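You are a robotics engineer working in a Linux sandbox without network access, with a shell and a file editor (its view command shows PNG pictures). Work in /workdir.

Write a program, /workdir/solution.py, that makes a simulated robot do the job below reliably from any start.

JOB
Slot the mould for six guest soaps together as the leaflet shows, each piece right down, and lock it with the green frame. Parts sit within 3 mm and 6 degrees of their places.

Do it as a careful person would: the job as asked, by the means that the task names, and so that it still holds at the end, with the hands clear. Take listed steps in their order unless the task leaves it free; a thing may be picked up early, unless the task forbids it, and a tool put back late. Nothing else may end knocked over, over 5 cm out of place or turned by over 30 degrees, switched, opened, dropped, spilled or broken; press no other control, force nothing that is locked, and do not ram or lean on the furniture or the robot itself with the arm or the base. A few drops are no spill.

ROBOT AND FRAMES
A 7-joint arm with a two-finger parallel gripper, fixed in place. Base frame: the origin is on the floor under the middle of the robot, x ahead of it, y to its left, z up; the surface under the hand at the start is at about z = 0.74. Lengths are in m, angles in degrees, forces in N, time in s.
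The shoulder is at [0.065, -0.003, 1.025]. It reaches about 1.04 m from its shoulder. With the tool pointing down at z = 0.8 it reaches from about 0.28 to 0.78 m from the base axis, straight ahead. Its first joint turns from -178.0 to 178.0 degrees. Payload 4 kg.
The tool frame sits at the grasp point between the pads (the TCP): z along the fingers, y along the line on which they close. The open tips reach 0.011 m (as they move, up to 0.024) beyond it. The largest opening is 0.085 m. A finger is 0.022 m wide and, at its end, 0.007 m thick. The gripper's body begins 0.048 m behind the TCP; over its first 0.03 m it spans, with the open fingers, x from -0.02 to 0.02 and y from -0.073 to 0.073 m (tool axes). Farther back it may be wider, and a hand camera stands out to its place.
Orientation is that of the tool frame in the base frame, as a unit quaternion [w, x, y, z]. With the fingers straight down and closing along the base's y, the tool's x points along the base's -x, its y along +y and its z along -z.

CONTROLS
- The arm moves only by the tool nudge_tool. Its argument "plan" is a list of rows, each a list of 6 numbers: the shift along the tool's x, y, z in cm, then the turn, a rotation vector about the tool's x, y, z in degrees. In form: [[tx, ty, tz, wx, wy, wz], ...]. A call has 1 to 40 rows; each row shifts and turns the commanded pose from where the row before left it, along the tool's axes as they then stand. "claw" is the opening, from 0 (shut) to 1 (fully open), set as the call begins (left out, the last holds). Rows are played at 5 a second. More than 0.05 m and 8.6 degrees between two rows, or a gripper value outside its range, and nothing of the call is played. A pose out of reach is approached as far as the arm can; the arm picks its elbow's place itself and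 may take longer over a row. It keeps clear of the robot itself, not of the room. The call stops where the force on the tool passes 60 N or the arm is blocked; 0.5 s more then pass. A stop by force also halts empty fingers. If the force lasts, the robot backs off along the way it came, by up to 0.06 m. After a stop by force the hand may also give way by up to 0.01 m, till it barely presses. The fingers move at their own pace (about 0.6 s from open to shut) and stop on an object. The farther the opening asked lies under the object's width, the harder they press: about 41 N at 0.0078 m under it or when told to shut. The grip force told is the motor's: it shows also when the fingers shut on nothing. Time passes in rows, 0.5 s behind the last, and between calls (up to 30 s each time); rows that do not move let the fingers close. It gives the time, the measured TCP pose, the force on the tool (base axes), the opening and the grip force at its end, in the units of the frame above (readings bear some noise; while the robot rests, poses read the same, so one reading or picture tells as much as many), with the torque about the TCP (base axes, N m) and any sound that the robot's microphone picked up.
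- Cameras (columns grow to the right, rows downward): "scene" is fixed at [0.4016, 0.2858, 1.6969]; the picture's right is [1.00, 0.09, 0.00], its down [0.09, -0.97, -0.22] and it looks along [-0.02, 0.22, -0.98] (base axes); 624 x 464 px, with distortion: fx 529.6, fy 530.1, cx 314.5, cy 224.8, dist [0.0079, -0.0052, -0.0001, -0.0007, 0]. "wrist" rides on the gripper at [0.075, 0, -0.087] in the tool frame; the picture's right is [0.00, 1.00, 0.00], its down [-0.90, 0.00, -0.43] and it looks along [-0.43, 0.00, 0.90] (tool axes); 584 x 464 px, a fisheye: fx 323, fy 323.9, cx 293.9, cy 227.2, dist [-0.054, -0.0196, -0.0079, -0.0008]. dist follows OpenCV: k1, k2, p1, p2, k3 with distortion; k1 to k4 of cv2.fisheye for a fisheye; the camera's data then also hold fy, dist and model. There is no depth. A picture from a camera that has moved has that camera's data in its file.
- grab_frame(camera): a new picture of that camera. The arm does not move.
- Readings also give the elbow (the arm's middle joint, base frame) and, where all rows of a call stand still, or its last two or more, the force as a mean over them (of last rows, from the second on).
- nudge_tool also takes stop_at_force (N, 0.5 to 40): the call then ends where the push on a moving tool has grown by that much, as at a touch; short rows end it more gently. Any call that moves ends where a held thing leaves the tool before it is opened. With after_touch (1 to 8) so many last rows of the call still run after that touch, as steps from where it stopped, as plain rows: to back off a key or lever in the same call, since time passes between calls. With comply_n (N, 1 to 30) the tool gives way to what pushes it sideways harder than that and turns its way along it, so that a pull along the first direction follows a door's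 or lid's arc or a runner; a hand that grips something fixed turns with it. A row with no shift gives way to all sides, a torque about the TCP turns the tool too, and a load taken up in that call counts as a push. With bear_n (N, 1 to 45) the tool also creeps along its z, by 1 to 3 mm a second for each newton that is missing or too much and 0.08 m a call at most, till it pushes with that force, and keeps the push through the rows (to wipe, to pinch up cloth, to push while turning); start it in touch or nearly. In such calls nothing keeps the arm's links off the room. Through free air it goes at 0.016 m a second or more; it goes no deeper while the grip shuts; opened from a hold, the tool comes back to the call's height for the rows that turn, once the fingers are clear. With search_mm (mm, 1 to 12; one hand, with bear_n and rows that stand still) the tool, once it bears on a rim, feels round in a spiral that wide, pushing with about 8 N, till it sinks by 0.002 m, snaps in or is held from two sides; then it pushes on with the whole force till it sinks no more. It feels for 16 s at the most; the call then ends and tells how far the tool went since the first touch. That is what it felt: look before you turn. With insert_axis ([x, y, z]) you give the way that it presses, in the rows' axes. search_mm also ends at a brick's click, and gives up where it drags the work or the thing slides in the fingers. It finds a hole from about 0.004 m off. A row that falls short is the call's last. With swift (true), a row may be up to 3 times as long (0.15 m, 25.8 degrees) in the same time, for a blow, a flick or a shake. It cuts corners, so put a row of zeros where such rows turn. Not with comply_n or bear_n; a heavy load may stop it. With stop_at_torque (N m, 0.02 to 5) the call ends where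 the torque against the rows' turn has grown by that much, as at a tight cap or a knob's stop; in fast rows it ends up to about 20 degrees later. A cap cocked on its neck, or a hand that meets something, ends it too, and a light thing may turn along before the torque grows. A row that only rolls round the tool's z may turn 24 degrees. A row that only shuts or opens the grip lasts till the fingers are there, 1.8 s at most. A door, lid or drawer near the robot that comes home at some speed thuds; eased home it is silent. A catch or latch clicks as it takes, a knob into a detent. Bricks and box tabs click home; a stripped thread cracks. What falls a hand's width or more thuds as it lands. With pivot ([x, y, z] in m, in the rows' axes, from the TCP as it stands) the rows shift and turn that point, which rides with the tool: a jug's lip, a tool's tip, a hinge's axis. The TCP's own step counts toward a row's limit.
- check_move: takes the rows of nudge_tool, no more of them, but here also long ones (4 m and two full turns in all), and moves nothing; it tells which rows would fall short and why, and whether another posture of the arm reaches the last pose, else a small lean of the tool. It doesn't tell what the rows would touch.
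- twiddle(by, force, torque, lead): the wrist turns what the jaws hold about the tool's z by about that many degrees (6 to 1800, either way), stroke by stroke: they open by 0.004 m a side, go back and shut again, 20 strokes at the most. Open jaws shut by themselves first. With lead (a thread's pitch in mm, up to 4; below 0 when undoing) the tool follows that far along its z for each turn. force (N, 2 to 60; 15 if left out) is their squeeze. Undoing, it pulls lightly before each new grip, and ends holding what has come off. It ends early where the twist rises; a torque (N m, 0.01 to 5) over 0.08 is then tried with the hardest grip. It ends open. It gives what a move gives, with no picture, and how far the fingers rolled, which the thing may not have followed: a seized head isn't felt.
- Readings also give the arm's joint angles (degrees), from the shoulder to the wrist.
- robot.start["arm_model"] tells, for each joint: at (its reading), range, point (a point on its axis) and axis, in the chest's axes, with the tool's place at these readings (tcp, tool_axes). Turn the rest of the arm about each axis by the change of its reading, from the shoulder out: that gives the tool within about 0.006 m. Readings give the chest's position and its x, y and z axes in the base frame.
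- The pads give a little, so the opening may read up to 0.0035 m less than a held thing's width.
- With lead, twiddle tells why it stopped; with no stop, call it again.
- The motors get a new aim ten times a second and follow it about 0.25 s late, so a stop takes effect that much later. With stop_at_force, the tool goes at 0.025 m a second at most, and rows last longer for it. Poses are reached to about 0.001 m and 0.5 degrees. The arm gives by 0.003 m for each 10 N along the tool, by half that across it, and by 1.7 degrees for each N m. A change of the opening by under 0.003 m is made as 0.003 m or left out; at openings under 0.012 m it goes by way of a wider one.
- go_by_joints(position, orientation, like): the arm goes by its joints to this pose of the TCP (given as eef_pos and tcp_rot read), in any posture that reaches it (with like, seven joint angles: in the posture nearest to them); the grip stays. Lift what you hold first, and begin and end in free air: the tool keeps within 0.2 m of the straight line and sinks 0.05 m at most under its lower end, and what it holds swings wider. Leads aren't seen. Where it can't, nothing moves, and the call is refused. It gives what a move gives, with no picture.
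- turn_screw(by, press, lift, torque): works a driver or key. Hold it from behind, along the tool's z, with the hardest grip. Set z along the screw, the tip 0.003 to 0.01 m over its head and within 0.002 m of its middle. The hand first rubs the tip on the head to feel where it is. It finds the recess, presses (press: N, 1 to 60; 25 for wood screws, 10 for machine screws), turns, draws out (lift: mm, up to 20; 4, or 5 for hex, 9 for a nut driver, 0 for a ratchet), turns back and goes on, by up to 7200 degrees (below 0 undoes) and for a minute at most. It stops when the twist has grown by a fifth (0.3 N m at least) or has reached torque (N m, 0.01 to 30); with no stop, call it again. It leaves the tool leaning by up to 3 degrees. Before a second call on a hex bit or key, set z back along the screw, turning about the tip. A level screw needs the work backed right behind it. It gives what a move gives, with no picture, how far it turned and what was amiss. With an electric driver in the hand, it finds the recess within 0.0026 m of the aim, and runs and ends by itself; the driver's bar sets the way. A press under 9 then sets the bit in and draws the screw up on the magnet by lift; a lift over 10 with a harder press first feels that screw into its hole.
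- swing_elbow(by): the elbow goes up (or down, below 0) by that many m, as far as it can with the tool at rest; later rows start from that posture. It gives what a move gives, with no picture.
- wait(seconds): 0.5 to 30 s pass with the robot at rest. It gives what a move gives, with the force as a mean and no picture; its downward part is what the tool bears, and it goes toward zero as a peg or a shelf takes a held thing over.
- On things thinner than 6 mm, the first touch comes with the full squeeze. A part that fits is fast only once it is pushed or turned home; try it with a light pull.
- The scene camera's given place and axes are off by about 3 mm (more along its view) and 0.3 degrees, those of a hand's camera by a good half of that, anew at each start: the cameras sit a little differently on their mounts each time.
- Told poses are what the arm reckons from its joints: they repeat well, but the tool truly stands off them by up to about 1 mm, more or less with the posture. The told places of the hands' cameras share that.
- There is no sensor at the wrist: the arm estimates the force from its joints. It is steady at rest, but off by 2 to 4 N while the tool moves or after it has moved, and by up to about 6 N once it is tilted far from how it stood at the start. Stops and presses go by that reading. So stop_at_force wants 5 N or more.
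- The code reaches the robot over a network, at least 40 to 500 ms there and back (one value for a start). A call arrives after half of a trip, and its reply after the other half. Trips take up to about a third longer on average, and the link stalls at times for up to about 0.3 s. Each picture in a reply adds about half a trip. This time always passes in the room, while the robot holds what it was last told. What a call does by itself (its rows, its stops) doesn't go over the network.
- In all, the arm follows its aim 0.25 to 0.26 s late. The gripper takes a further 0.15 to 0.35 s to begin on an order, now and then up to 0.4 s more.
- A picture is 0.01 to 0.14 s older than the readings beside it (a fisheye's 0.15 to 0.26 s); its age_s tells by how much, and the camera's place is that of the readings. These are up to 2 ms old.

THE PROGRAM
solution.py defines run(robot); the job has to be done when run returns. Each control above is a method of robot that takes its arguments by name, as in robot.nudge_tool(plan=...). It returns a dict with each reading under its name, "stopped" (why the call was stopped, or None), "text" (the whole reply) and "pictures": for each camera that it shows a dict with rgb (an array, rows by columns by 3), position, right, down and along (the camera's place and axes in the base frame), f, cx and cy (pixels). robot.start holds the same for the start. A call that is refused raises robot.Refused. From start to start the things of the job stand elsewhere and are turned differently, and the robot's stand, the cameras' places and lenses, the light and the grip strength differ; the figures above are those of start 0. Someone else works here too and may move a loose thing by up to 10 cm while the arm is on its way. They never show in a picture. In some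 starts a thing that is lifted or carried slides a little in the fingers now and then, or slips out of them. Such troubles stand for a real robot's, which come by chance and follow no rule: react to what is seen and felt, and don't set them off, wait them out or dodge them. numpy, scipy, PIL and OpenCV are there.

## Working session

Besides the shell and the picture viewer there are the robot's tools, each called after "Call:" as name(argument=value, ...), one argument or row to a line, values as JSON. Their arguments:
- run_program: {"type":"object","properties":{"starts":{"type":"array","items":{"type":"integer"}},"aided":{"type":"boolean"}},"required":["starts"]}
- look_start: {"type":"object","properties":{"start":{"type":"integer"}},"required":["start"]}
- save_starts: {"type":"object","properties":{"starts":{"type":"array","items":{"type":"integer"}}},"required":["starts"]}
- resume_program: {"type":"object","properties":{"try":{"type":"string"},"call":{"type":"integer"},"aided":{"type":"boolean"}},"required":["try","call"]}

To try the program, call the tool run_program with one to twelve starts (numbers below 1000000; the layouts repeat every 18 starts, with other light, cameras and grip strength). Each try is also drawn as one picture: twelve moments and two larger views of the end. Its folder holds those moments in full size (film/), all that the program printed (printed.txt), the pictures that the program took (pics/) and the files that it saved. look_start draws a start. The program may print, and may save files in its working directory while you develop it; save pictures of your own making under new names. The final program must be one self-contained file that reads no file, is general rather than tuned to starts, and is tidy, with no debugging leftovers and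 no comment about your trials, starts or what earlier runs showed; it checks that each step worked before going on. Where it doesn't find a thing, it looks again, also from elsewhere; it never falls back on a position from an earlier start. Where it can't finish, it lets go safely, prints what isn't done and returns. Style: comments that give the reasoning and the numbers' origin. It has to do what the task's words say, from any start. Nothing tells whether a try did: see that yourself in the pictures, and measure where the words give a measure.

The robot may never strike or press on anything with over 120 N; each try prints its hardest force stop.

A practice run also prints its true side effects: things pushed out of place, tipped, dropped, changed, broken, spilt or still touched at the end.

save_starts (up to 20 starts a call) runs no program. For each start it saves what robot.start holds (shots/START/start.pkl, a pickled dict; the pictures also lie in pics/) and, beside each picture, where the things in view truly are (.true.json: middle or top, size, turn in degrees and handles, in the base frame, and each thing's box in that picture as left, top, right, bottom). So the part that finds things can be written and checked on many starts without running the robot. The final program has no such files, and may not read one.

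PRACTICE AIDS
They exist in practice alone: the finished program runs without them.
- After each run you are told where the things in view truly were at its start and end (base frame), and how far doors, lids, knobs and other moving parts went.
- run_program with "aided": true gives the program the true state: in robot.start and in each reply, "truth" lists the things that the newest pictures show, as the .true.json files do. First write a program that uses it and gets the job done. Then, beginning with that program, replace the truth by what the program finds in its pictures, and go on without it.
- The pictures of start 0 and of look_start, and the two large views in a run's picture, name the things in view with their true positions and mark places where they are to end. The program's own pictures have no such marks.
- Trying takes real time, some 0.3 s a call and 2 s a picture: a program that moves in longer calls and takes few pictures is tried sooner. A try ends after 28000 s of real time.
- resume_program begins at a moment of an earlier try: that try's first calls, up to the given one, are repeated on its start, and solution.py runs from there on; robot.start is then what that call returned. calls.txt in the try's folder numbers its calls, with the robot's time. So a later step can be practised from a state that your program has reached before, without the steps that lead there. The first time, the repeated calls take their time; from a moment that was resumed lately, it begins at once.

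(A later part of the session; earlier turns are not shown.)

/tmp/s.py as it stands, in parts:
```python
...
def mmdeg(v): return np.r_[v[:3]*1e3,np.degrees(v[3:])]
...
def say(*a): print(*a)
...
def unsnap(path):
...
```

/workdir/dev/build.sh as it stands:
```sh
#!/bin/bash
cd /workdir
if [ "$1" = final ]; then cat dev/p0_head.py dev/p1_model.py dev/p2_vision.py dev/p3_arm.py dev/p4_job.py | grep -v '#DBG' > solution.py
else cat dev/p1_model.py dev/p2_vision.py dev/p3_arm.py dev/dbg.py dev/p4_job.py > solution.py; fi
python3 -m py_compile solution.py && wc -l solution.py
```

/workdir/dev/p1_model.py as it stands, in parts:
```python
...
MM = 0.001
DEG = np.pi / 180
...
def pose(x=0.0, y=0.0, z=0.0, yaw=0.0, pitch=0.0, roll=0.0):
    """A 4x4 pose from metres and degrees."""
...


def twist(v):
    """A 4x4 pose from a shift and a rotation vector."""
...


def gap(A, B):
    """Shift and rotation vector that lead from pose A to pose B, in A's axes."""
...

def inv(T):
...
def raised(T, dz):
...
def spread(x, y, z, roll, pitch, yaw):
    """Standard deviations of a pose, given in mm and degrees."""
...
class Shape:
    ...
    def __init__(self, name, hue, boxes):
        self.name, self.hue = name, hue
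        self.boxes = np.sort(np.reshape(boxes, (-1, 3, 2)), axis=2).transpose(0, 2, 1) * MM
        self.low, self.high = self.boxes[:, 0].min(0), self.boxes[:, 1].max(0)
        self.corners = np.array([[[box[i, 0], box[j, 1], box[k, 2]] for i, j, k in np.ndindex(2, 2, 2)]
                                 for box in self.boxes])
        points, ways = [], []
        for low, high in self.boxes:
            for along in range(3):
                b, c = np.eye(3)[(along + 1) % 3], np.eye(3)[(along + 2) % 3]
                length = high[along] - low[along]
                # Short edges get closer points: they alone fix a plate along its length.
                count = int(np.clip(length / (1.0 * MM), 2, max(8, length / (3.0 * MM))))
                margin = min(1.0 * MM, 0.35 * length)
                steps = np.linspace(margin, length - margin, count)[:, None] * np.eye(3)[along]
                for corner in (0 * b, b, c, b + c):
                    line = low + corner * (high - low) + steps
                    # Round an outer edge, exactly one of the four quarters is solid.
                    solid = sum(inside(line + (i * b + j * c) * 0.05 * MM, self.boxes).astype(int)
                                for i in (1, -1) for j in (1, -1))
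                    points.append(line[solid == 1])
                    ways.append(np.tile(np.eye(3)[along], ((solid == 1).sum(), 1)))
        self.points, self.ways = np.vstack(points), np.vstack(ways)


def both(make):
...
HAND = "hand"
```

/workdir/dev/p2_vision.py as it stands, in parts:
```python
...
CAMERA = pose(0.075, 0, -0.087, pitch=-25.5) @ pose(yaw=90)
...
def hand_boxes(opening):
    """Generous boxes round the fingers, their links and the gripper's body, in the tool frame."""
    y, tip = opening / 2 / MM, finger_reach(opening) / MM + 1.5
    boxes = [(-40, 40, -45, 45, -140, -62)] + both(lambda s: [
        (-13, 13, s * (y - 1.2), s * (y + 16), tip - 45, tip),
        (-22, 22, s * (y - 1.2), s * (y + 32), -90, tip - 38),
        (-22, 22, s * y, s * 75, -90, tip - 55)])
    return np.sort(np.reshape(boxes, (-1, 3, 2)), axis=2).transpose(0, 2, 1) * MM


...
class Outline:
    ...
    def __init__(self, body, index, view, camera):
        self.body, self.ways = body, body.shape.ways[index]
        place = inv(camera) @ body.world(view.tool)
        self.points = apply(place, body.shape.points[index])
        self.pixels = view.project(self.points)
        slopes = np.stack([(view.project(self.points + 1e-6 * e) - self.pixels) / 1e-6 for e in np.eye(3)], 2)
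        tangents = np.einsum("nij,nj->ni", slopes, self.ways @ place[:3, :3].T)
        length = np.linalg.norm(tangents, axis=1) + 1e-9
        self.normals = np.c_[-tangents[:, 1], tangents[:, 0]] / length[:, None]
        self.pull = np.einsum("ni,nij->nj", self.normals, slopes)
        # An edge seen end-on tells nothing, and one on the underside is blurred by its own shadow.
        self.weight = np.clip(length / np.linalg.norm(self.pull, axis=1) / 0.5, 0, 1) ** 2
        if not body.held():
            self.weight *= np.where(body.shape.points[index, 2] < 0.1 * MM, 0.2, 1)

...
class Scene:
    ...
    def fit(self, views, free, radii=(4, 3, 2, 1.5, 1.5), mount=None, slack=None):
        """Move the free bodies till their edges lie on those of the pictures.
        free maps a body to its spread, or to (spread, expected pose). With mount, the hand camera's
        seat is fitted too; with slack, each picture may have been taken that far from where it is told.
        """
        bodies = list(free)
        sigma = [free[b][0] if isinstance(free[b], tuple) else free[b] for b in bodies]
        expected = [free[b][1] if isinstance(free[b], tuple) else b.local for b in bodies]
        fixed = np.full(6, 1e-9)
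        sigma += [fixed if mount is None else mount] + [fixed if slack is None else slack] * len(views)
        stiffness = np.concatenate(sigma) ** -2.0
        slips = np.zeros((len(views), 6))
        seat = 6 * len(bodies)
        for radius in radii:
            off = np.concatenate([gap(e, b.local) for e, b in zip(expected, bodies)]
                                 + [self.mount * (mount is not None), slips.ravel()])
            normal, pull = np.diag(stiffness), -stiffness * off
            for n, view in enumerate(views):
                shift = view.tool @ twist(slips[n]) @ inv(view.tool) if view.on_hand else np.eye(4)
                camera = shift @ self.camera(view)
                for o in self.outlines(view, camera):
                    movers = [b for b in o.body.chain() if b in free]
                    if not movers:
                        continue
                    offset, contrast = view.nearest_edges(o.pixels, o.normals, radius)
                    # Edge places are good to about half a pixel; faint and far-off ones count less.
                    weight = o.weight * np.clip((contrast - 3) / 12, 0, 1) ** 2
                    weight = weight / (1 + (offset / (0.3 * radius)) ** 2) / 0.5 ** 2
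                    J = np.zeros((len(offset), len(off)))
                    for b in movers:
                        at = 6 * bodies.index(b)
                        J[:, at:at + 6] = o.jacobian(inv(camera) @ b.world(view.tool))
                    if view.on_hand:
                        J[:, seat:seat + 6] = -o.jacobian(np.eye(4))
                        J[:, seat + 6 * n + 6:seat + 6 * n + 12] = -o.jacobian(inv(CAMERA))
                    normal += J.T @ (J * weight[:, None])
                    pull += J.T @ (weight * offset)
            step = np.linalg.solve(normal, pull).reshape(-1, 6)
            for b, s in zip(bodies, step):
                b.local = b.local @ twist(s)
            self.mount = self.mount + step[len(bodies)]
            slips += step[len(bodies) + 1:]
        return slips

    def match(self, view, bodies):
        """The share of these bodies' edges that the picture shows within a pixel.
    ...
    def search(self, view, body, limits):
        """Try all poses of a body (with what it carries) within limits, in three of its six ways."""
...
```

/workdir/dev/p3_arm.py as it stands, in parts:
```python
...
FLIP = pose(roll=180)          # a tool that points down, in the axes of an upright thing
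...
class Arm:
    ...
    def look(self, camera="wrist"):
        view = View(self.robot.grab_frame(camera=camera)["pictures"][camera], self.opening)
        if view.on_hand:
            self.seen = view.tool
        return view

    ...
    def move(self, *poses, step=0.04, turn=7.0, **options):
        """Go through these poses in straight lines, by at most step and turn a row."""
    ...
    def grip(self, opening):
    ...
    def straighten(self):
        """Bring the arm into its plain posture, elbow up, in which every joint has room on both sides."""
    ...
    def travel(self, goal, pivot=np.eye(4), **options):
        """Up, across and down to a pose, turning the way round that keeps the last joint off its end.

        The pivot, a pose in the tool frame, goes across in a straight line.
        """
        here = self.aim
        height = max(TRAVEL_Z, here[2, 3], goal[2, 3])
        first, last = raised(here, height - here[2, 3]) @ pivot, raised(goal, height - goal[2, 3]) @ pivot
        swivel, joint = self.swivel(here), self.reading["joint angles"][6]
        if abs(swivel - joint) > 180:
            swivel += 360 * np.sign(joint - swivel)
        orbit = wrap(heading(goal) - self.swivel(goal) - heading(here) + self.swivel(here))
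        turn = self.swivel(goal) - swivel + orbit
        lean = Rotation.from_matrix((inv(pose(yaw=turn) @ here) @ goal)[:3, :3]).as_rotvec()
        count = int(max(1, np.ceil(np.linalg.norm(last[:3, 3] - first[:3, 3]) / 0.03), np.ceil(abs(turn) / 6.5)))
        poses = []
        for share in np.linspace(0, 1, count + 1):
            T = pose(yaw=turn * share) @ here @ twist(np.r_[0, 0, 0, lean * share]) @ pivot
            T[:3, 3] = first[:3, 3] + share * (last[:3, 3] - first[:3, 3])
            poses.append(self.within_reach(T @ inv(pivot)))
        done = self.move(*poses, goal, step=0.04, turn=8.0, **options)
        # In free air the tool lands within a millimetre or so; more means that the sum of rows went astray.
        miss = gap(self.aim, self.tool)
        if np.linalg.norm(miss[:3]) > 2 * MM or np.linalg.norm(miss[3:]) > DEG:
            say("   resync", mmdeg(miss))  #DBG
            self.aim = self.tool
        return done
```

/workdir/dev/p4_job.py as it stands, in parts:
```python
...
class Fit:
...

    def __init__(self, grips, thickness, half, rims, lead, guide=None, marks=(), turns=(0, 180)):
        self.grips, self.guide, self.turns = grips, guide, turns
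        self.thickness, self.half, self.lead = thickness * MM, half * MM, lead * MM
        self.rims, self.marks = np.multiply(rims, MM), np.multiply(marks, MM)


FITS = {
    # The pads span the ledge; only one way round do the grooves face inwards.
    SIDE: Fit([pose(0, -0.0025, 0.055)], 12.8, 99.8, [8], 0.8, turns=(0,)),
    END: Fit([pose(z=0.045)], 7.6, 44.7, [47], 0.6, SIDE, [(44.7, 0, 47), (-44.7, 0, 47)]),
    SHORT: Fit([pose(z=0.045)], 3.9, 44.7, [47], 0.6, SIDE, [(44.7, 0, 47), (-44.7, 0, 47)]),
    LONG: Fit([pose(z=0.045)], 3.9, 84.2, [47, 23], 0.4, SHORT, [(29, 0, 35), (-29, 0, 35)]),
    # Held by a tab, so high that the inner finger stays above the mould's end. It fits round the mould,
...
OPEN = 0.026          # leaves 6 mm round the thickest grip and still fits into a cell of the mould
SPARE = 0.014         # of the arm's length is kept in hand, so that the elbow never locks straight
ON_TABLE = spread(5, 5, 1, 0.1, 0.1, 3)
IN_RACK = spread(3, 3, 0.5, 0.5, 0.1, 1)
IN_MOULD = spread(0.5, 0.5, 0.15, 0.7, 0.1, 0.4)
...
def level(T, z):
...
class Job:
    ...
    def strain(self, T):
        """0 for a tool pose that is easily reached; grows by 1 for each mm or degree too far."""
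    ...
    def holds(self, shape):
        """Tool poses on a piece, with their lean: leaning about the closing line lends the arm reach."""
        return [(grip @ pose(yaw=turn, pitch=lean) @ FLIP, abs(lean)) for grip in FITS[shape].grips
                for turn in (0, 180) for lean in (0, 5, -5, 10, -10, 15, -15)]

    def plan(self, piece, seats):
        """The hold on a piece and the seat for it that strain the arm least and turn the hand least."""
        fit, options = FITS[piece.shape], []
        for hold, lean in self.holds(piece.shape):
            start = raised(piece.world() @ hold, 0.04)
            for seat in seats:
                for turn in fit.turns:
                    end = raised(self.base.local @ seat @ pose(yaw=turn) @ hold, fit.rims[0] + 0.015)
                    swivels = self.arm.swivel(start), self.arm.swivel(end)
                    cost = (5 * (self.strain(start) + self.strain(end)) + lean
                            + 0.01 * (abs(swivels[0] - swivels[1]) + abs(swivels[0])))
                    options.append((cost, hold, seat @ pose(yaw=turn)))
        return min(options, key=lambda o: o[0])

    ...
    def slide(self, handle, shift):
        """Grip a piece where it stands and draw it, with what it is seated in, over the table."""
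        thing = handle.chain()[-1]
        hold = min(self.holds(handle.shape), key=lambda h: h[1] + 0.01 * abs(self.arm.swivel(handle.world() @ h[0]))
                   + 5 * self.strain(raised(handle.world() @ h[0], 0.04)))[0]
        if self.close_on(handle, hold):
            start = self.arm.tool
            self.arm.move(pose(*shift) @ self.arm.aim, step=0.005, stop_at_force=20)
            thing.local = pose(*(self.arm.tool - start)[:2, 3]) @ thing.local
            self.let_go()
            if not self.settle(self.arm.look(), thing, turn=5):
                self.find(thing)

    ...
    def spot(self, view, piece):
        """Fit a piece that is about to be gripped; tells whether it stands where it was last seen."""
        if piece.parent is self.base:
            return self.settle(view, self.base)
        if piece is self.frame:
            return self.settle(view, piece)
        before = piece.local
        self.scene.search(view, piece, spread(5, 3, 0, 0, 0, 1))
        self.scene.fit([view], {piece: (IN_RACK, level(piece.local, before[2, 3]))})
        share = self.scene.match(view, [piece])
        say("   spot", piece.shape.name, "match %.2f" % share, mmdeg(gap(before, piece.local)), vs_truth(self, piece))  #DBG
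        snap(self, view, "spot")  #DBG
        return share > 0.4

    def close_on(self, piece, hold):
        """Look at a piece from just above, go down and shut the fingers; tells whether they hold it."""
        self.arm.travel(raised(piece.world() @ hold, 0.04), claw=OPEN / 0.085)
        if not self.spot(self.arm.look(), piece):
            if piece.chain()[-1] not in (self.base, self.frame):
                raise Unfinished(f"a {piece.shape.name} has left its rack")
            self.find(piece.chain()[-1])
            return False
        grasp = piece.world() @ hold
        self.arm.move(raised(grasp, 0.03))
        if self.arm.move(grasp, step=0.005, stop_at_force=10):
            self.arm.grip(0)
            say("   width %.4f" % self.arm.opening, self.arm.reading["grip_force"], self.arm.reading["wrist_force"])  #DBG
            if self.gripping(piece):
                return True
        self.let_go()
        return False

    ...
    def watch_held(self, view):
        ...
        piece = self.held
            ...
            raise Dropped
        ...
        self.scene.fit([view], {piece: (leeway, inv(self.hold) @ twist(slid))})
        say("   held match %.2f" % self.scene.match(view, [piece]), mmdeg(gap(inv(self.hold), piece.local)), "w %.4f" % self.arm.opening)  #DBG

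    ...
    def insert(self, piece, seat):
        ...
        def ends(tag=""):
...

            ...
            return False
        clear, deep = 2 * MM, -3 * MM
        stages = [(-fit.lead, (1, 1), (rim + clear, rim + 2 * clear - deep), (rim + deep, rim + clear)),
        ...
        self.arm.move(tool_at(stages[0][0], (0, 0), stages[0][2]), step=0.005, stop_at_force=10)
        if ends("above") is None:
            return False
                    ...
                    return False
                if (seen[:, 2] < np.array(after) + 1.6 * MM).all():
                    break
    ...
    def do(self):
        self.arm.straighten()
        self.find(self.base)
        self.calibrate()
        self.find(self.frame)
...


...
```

View /workdir/pics/a.png

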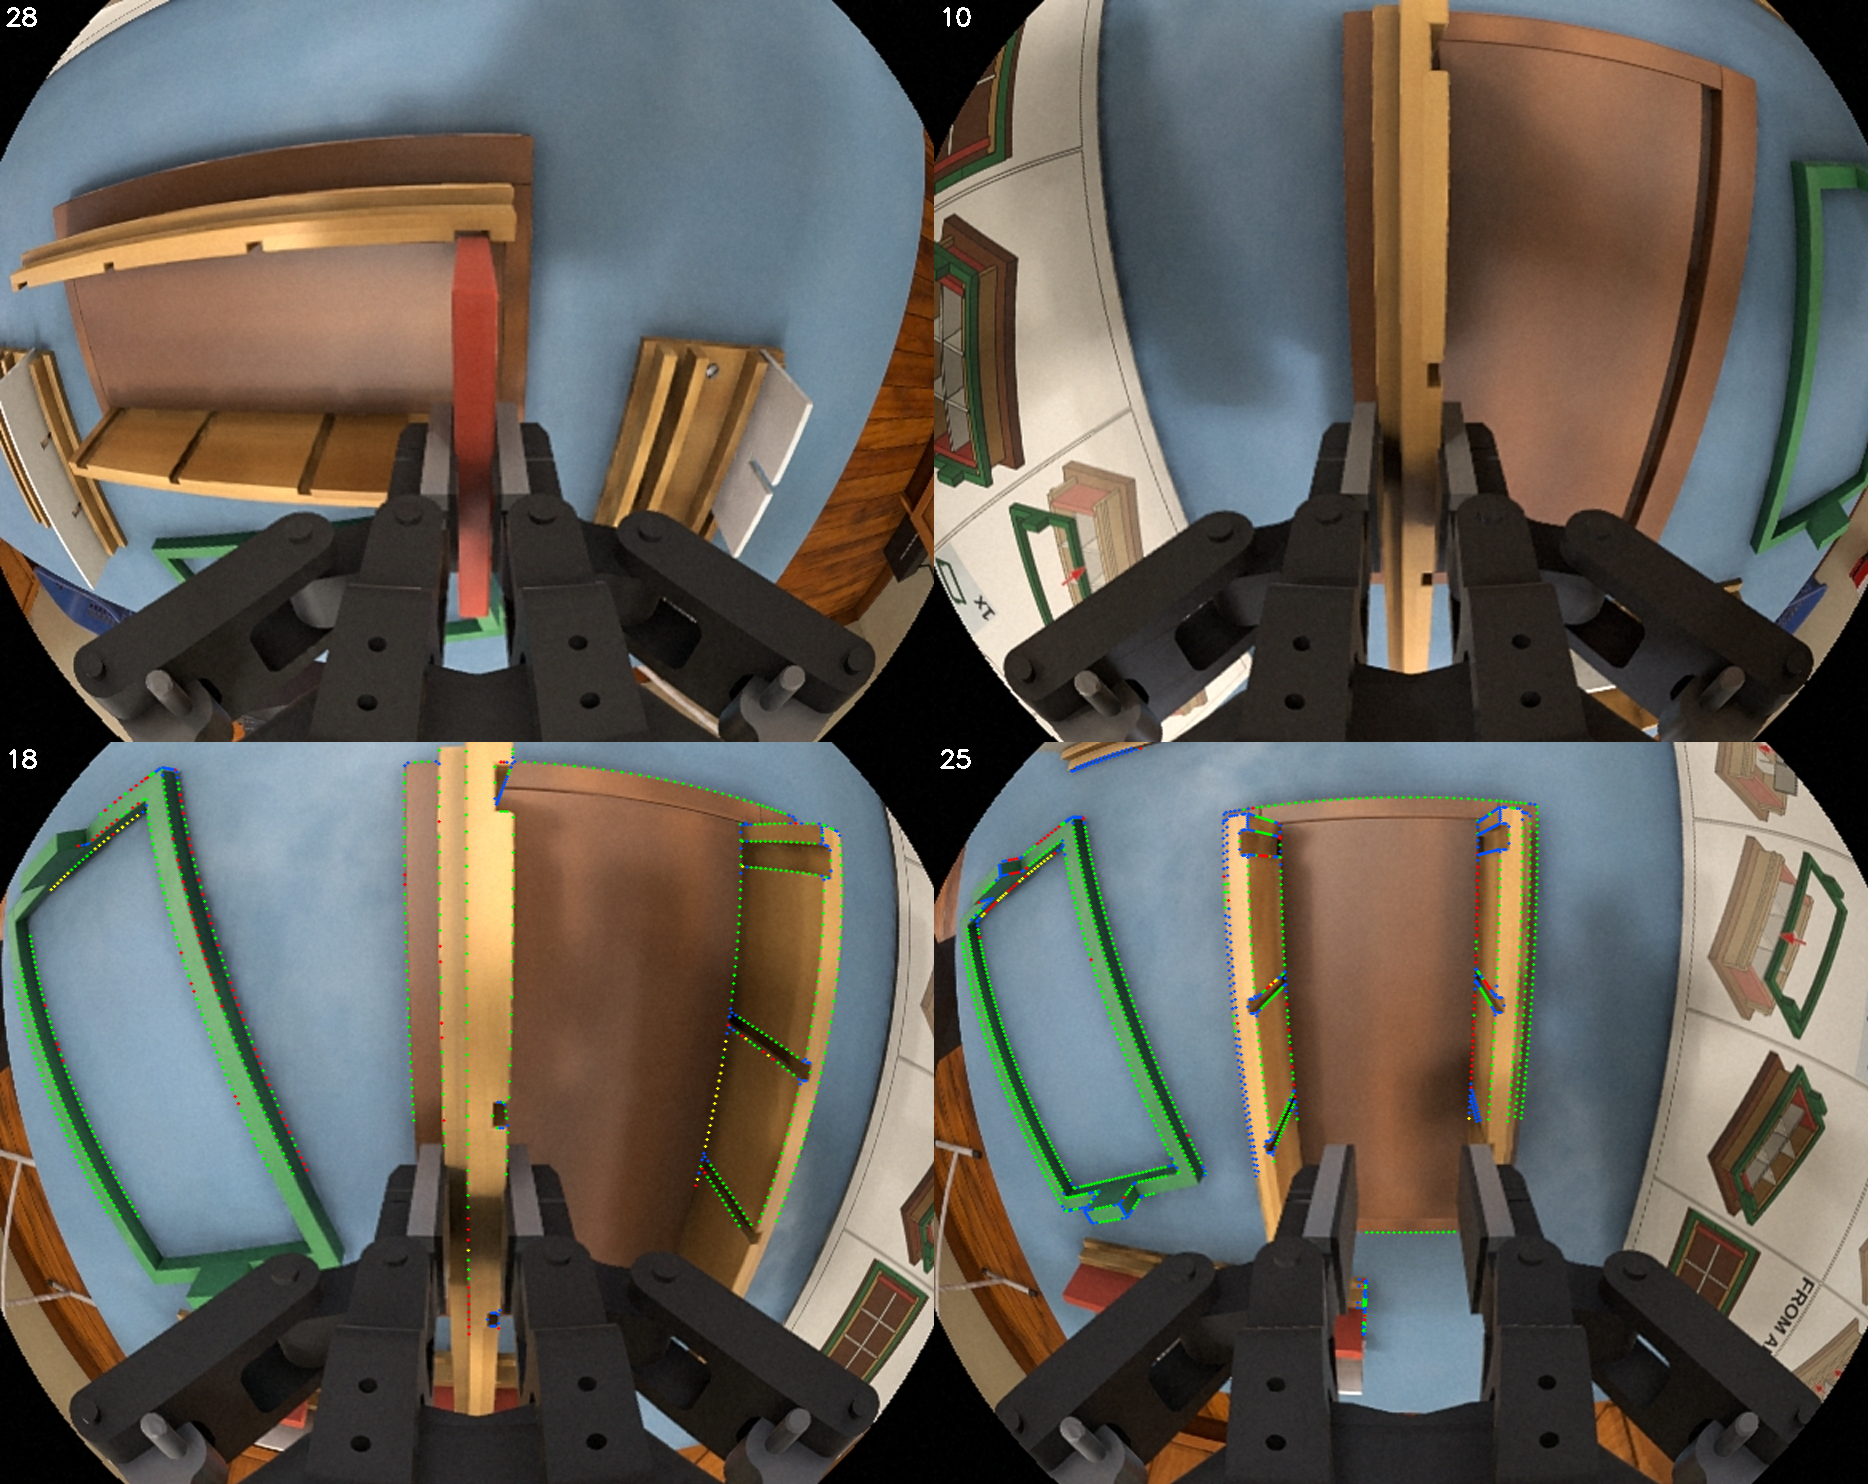

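```bash
cd /workdir; python3 - <<'EOF'
s=open('dev/p1_model.py').read()
s=s.replace("points, ways = [], []\n","points, ways, outs = [], [], []\n")
s=s.replace('''                for corner in (0 * b, b, c, b + c):
                    line = low + corner * (high - low) + steps
''','''                for corner in (0 * b, b, c, b + c):
                    line = low + corner * (high - low) + steps
''')
s=s.replace('''                    ways.append(np.tile(np.eye(3)[along], ((solid == 1).sum(), 1)))
        self.points, self.ways = np.vstack(points), np.vstack(ways)''','''                    ways += [np.eye(3)[along]] * len(points[-1])
                    outs += [2 * corner - b - c] * len(points[-1])
        self.points, self.ways, self.outs = np.vstack(points), np.array(ways), np.array(outs)''')
open('dev/p1_model.py','w').write(s)

s=open('dev/p2_vision.py').read()
a=s.index("    boxes = [(-40, 40"); b=s.index("    return np.sort(np.reshape(boxes")
s=s[:a]+'''    boxes = [(-22, 22, -45, 45, -140, -56), (-38, 38, -45, 45, -140, -67)] + both(lambda s: [
        (-13, 13, s * (y + 0.5), s * (y + 16), tip - 40, tip),
        (-20, 20, s * (y + 3), s * (y + 19), -90, tip - 48),
        (-20, 20, s * (y + 6), s * 75, -90, tip - 53)])
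'''+s[b:]
s=s.replace('''        self.pull = np.einsum("ni,nij->nj", self.normals, slopes)
''','''        self.pull = np.einsum("ni,nij->nj", self.normals, slopes)
        self.swell = (self.pull * (body.shape.outs[index] @ place[:3, :3].T)).sum(1)
''')
s=s.replace('''        stiffness = np.concatenate(sigma) ** -2.0
''','''        # Blur makes a body look a little fatter or thinner. That must not pass for its being nearer or
        # farther, so each body has a swell as a further unknown.
        stiffness = np.r_[np.concatenate(sigma), np.full(len(bodies), 0.15 * MM)] ** -2.0
''')
s=s.replace('''+ [self.mount * (mount is not None), slips.ravel()])''','''+ [self.mount * (mount is not None), slips.ravel(), np.zeros(len(bodies))])''')
s=s.replace('''                    if view.on_hand:
                        J[:, seat:seat + 6]''','''                    J[:, bodies.index(movers[0]) - len(bodies)] = o.swell
                    if view.on_hand:
                        J[:, seat:seat + 6]''')
s=s.replace('''            step = np.linalg.solve(normal, pull).reshape(-1, 6)
''','''            step = np.linalg.solve(normal, pull)
            self.swells = step[-len(bodies):] * 1e3  #DBG
            step = step[:-len(bodies)].reshape(-1, 6)
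''')
open('dev/p2_vision.py','w').write(s)

s=open('dev/p3_arm.py').read()
a=s.index("        # In free air the tool lands"); 
s=s[:a]+'''        self.trim()
        return done

    def trim(self):
        """In free air, learn from where the tool landed.

        The arm lands in steps of about a millimetre, so only half of a small miss is taken for real.
        """
        miss = gap(self.aim, self.tool)
        small = np.linalg.norm(miss[:3]) < 1.3 * MM and np.linalg.norm(miss[3:]) < 0.7 * DEG
        self.aim = self.aim @ twist(miss * (0.5 if small else 1))
'''
open('dev/p3_arm.py','w').write(s)

s=open('dev/p4_job.py').read()
s=s.replace("ON_TABLE = spread(5, 5, 1, 0.1, 0.1, 3)","ON_TABLE = spread(5, 5, 0.4, 0.1, 0.1, 3)")
s=s.replace('''        self.arm.straighten()
''','''        self.arm.straighten()
        self.arm.grip(OPEN)
''')
s=s.replace('''        self.arm.move(raised(grasp, 0.03))
''','''        self.arm.move(raised(grasp, 0.03))
        self.arm.trim()
''')
s=s.replace('''        if ends("above") is None:''','''        self.arm.trim()
        if ends("above") is None:''')
s=s.replace("clear, deep = 2 * MM, -3 * MM","clear, deep = 2 * MM, -3.5 * MM")
s=s.replace("np.array(after) + 1.6 * MM","np.array(after) + 2.3 * MM")
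s=s.replace('"w %.4f" % self.arm.opening)','"w %.4f" % self.arm.opening, self.scene.swells)')
s=s.replace('''                    cost = (5 * (self.strain(start) + self.strain(end)) + lean
''','''                    cost = (5 * (self.strain(start) + self.strain(end)) + abs(lean - fit.lean)
''')
s=s.replace("@ FLIP, abs(lean)) for grip","@ FLIP, lean) for grip").replace("key=lambda h: h[1] +","key=lambda h: abs(h[1]) +")
s=s.replace("turns=(0, 180)):\n        self.grips, self.guide, self.turns = grips, guide, turns","turns=(0, 180), lean=0):\n        self.grips, self.guide, self.turns, self.lean = grips, guide, turns, lean")
s=s.replace("[(29, 0, 35), (-29, 0, 35)]),","[(29, 0, 35), (-29, 0, 35)], lean=15),")
open('dev/p4_job.py','w').write(s)
EOF
cat > dev/t4.py <<'EOF'
for f in ('p1_model','p2_vision','p3_arm','dbg','p4_job'): exec(open(f'/workdir/dev/{f}.py').read())
print((pose(pitch=15)@FLIP@CAMERA)[:3,3])
for n in (27,28,29,30,31,32,10,11,12,18,19,20):
    sc,v=unsnap(f'runs/011_start13/snap{n:03d}.pkl'); p=[b for b in sc.bodies if b.parent is HAND][0]
    hold=min((g@pose(yaw=t)@FLIP for g in FITS[p.shape].grips for t in (0,180)),key=lambda h:np.abs(gap(inv(h),p.local)).sum())
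    p.local=inv(hold); sc.search(v,p,spread(3,0,3,0,2,0)); sc.fit([v],{p:(spread(2,.7,2,.05,2,.3),inv(hold))}); sw=sc.swells
    b=sc.bodies[0]; fr={b:(ON_TABLE,level(b.local,.74))}; fr.update({c:(IN_MOULD,level(c.local,.748)@pose(z=-.74)) for c in sc.bodies if c.parent is b})
    sc.fit([v],fr)
    print(n,p.shape.name,mmdeg(gap(inv(hold),p.local)),sw,'%.2f'%sc.match(v,[p]),'base',b.local[:3,3]*1e3,sc.swells)
EOF
python3 dev/t4.py
```

```text
[0.09 0.   0.06]
27 end [ 0.7  -0.28  0.26 -0.    0.43  0.02] [0.03] 0.78 base [440.82 472.31 740.66] [ 0.03 -0.1   0.01]
28 end [ 1.08 -0.26 -0.08  0.    0.22  0.04] [0.04] 0.76 base [440.48 472.61 740.6 ] [ 0.09 -0.08 -0.04]
29 end [-0.26 -0.28  1.12  0.    1.06  0.01] [0.02] 0.75 base [440.59 472.77 740.61] [ 0.05 -0.05 -0.03]
30 end [-0.27 -0.27  1.12  0.    1.14  0.01] [0.04] 0.83 base [440.53 472.55 740.42] [ 0.13 -0.06 -0.03]
31 end [-0.43 -0.25  1.16  0.    1.26  0.04] [0.01] 0.78 base [440.8  472.99 740.59] [ 0.04 -0.03  0.  ]
32 end [ 0.1  -0.2   2.23  0.   -0.21  0.04] [-0.01] 0.77 base [440.76 472.72 740.67] [ 0.04  0.   -0.  ]
10 side [ 1.77 -0.2  -0.08 -0.02  0.46  0.07] [0.03] 0.80 base [439.13 470.35 740.8 ] [-0.01]
11 side [ 1.92 -0.18 -0.13 -0.01  0.31 -0.01] [0.04] 0.83 base [439.06 470.54 740.98] [-0.02]
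12 side [ 1.84 -0.18  0.02 -0.02  0.37  0.01] [0.03] 0.82 base [439.9  471.28 740.92] [-0.02]
18 side [ 1.67 -0.22 -0.16 -0.02  0.17  0.1 ] [-0.02] 0.81 base [441.03 472.45 740.4 ] [0.08 0.01]
19 side [ 1.71 -0.2  -0.18 -0.03  0.15  0.11] [-0.03] 0.80 base [440.68 472.2  740.31] [0.07 0.01]
20 side [ 1.51 -0.18 -0.15 -0.02  0.34  0.16] [-0.02] 0.75 base [440.81 472.33 739.74] [0.03 0.01]
```

```bash
cd /workdir; python3 - <<'EOF'
s=open('dev/p2_vision.py').read()
s=s.replace("np.clip((contrast - 3) / 12, 0, 1) ** 2","np.clip((contrast - 2) / 9, 0, 1) ** 2")
open('dev/p2_vision.py','w').write(s)
s=open('dev/p4_job.py').read()
a=s.index("        if piece is self.frame:\n            limits"); b=s.index('        say("   held match')
s=s[:a]+'''        if piece is self.frame:
            limits, leeway = spread(0, 4, 4, 3, 0, 0), spread(0.7, 2, 4, 2, 2, 0.5)
        else:
            limits, leeway = spread(4, 0, 4, 0, 3, 0), spread(1.5, 0.7, 0.7, 0.05, 0.7, 0.3)
        for _ in range(4):
            piece.local = inv(self.hold)
            self.scene.search(view, piece, limits)
            self.scene.fit([view], {piece: (leeway, inv(self.hold))})
            slid = gap(inv(self.hold), piece.local) * (limits > 0)
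            if (np.abs(slid) <= limits / 2).all():
                break
            say("   SLID", mmdeg(slid))  #DBG
            self.hold = inv(inv(self.hold) @ twist(slid))
'''+s[b:]
open('dev/p4_job.py','w').write(s)
EOF
dev/build.sh
```

```text
1097 solution.py
```

Call:
run_program(
  starts=[13],
)

```text
start 13: the program ran to its end; ended at 181 s after 103 calls; force stops 0; side effects: soap end1 is still touched; picture: runs/012_start13/film.png
truly, at the start (base frame, m): mould base middle [0.441, 0.47, 0.748], turned -41.0 degrees; mould side middle [0.183, 0.581, 0.773], turned -135.0 degrees; mould side middle [0.214, 0.55, 0.773], turned -135.0 degrees; mould end middle [0.45, 0.228, 0.769], turned -45.0 degrees; mould end middle [0.536, 0.314, 0.769], turned -45.0 degrees; short divider middle [0.482, 0.195, 0.769], turned -45.0 degrees; short divider middle [0.568, 0.282, 0.769], turned -45.0 degrees; long divider middle [0.247, 0.517, 0.77], turned 45.0 degrees; clamping frame middle [0.311, 0.332, 0.757], turned 154.0 degrees
truly, at the end (base frame, m): mould base middle [0.438, 0.47, 0.748], turned -41.0 degrees; mould side middle [0.406, 0.434, 0.775], turned -41.0 degrees; mould side middle [0.471, 0.508, 0.775], turned 139.0 degrees; mould end middle [0.45, 0.228, 0.769], turned -45.0 degrees; mould end middle [0.506, 0.413, 0.78], turned -41.0 degrees; short divider middle [0.482, 0.195, 0.769], turned -45.0 degrees; short divider middle [0.568, 0.282, 0.769], turned -45.0 degrees; long divider middle [0.247, 0.517, 0.77], turned 45.0 degrees; clamping frame middle [0.311, 0.332, 0.757], turned 154.0 degrees; leaflet middle [0.588, 0.673, 0.873], turned -40.0 degrees
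.5
   spot end match 0.75 [ 0.14  0.43  0.11 -0.33 -0.03  0.48] 
      [snap 27]
      landed [ 0.83 -0.5   0.24 -0.15 -0.04 -0.15] F [0.2, 0.2, 1.6] spare 0.157 j3 -3.6
      landed [-0.37 -0.44  0.44 -0.15 -0.04 -0.15] F [-1.5, 0.1, 1.0] spare 0.161 j3 -3.5
   width 0.0080 38.9 [-1.0, 0.2, 1.9]
      landed [-0.44 -0.37  0.14 -0.15 -0.04 -0.15] F [0.4, 1.9, -0.8] spare 0.158 j3 -3.7
      landed [ 0.36 -0.28  0.52  0.06 -0.15  0.1 ] F [0.8, 0.9, 0.4] spare 0.112 j3 -4.7
   held match 0.54 [-1.97 -0.07  0.05 -0.    1.39  0.09] w 0.0080 [0.03]
   settle base match 0.88 moved [ 0.2   0.47  0.41  0.05  0.19 -0.14]
      [snap 28]
hover x 3.03 y [0.87 0.51] z [61.8  59.88] F [0.8, 0.9, 0.4] gate [-0.06 -0.29 -0.49]
      landed [-0.38 -0.23  0.56 -0.2  -0.05 -0.19] F [-0.2, -0.2, 1.3] spare 0.088 j3 -4.1
   held match 0.71 [-0.17 -0.    0.35 -0.    0.5   0.17] w 0.0080 [0.06]
   settle base match 0.90 moved [ 0.18 -0.07 -0.09  0.    0.08 -0.  ]
      [snap 29]
above x -2.88 y [0.87 0.56] z [47.82 54.83] F [-0.2, -0.2, 1.3] gate [-0.31 -0.19 -0.4 ]
      landed [-0.03  0.33 -0.54  0.02 -0.12 -0.15] F [-0.8, 0.8, 1.3] spare 0.091 j3 -4.3
      landed [ 0.3   0.49  0.24  0.02 -0.12 -0.15] F [0.8, 2.5, -1.2] spare 0.092 j3 -4.2
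   held match 0.70 [-0.   -0.02  0.33  0.    0.01  0.16] w 0.0080 [0.05]
   settle base match 0.88 moved [-0.02 -0.42  0.08  0.01 -0.    0.05]
      [snap 30]
PECK end [43.5 49. ] try 0 x -0.42 y [0.54 0.22] z [42.55 49.01] F [0.8, 2.5, -1.2] gate [-0.2  -0.16 -0.44]
      landed [-0.1   0.34 -0.02  0.14 -0.05 -0.14] F [-0.4, 0.7, -0.4] spare 0.093 j3 -4.3
      landed [-0.54  0.49 -0.49  0.03  0.02 -0.13] F [0.4, 1.8, 0.2] spare 0.115 j3 -4.6
   held match 0.80 [-0.39 -0.09  0.31 -0.   -0.1   0.06] w 0.0080 [0.04]
   settle base match 0.83 moved [ 0.19  0.34 -0.01 -0.01 -0.01 -0.1 ]
      [snap 31]
PECK end [43.5 43.5] try 0 x 0.73 y [0.36 0.3 ] z [43.83 44.02] F [0.4, 1.8, 0.2] gate [-0.68 -0.2  -0.27]
      landed [ 0.63  0.71 -0.29  0.03 -0.1   0.04] F [0.3, 1.6, 0.2] spare 0.117 j3 -4.6
      landed [ 0.19  0.95 -0.49  0.03 -0.1   0.04] F [0.0, 1.3, -1.3] spare 0.124 j3 -4.5
      landed [-0.15  0.71 -0.8   0.03 -0.1   0.04] F [-0.6, 1.7, -0.1] spare 0.124 j3 -4.5
   held match 0.76 [ 0.28 -0.01  1.25 -0.   -1.27  0.08] w 0.0080 [0.05]
   settle base match 0.91 moved [ 0.05  0.26 -0.11 -0.01 -0.02  0.12]
      [snap 32]
HOME x -0.18 y [0.01 0.15] z [-0.6  1.5] F [-0.6, 1.7, -0.1] gate [-0.38 -0.13 -0.24]
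Not done: a end did not go in
```

```bash
cd /workdir; CROP=255,335,120,400 python3 dev/v.py 12 4 28 28r 29 31 32 32r
```

```text
(no output)
```

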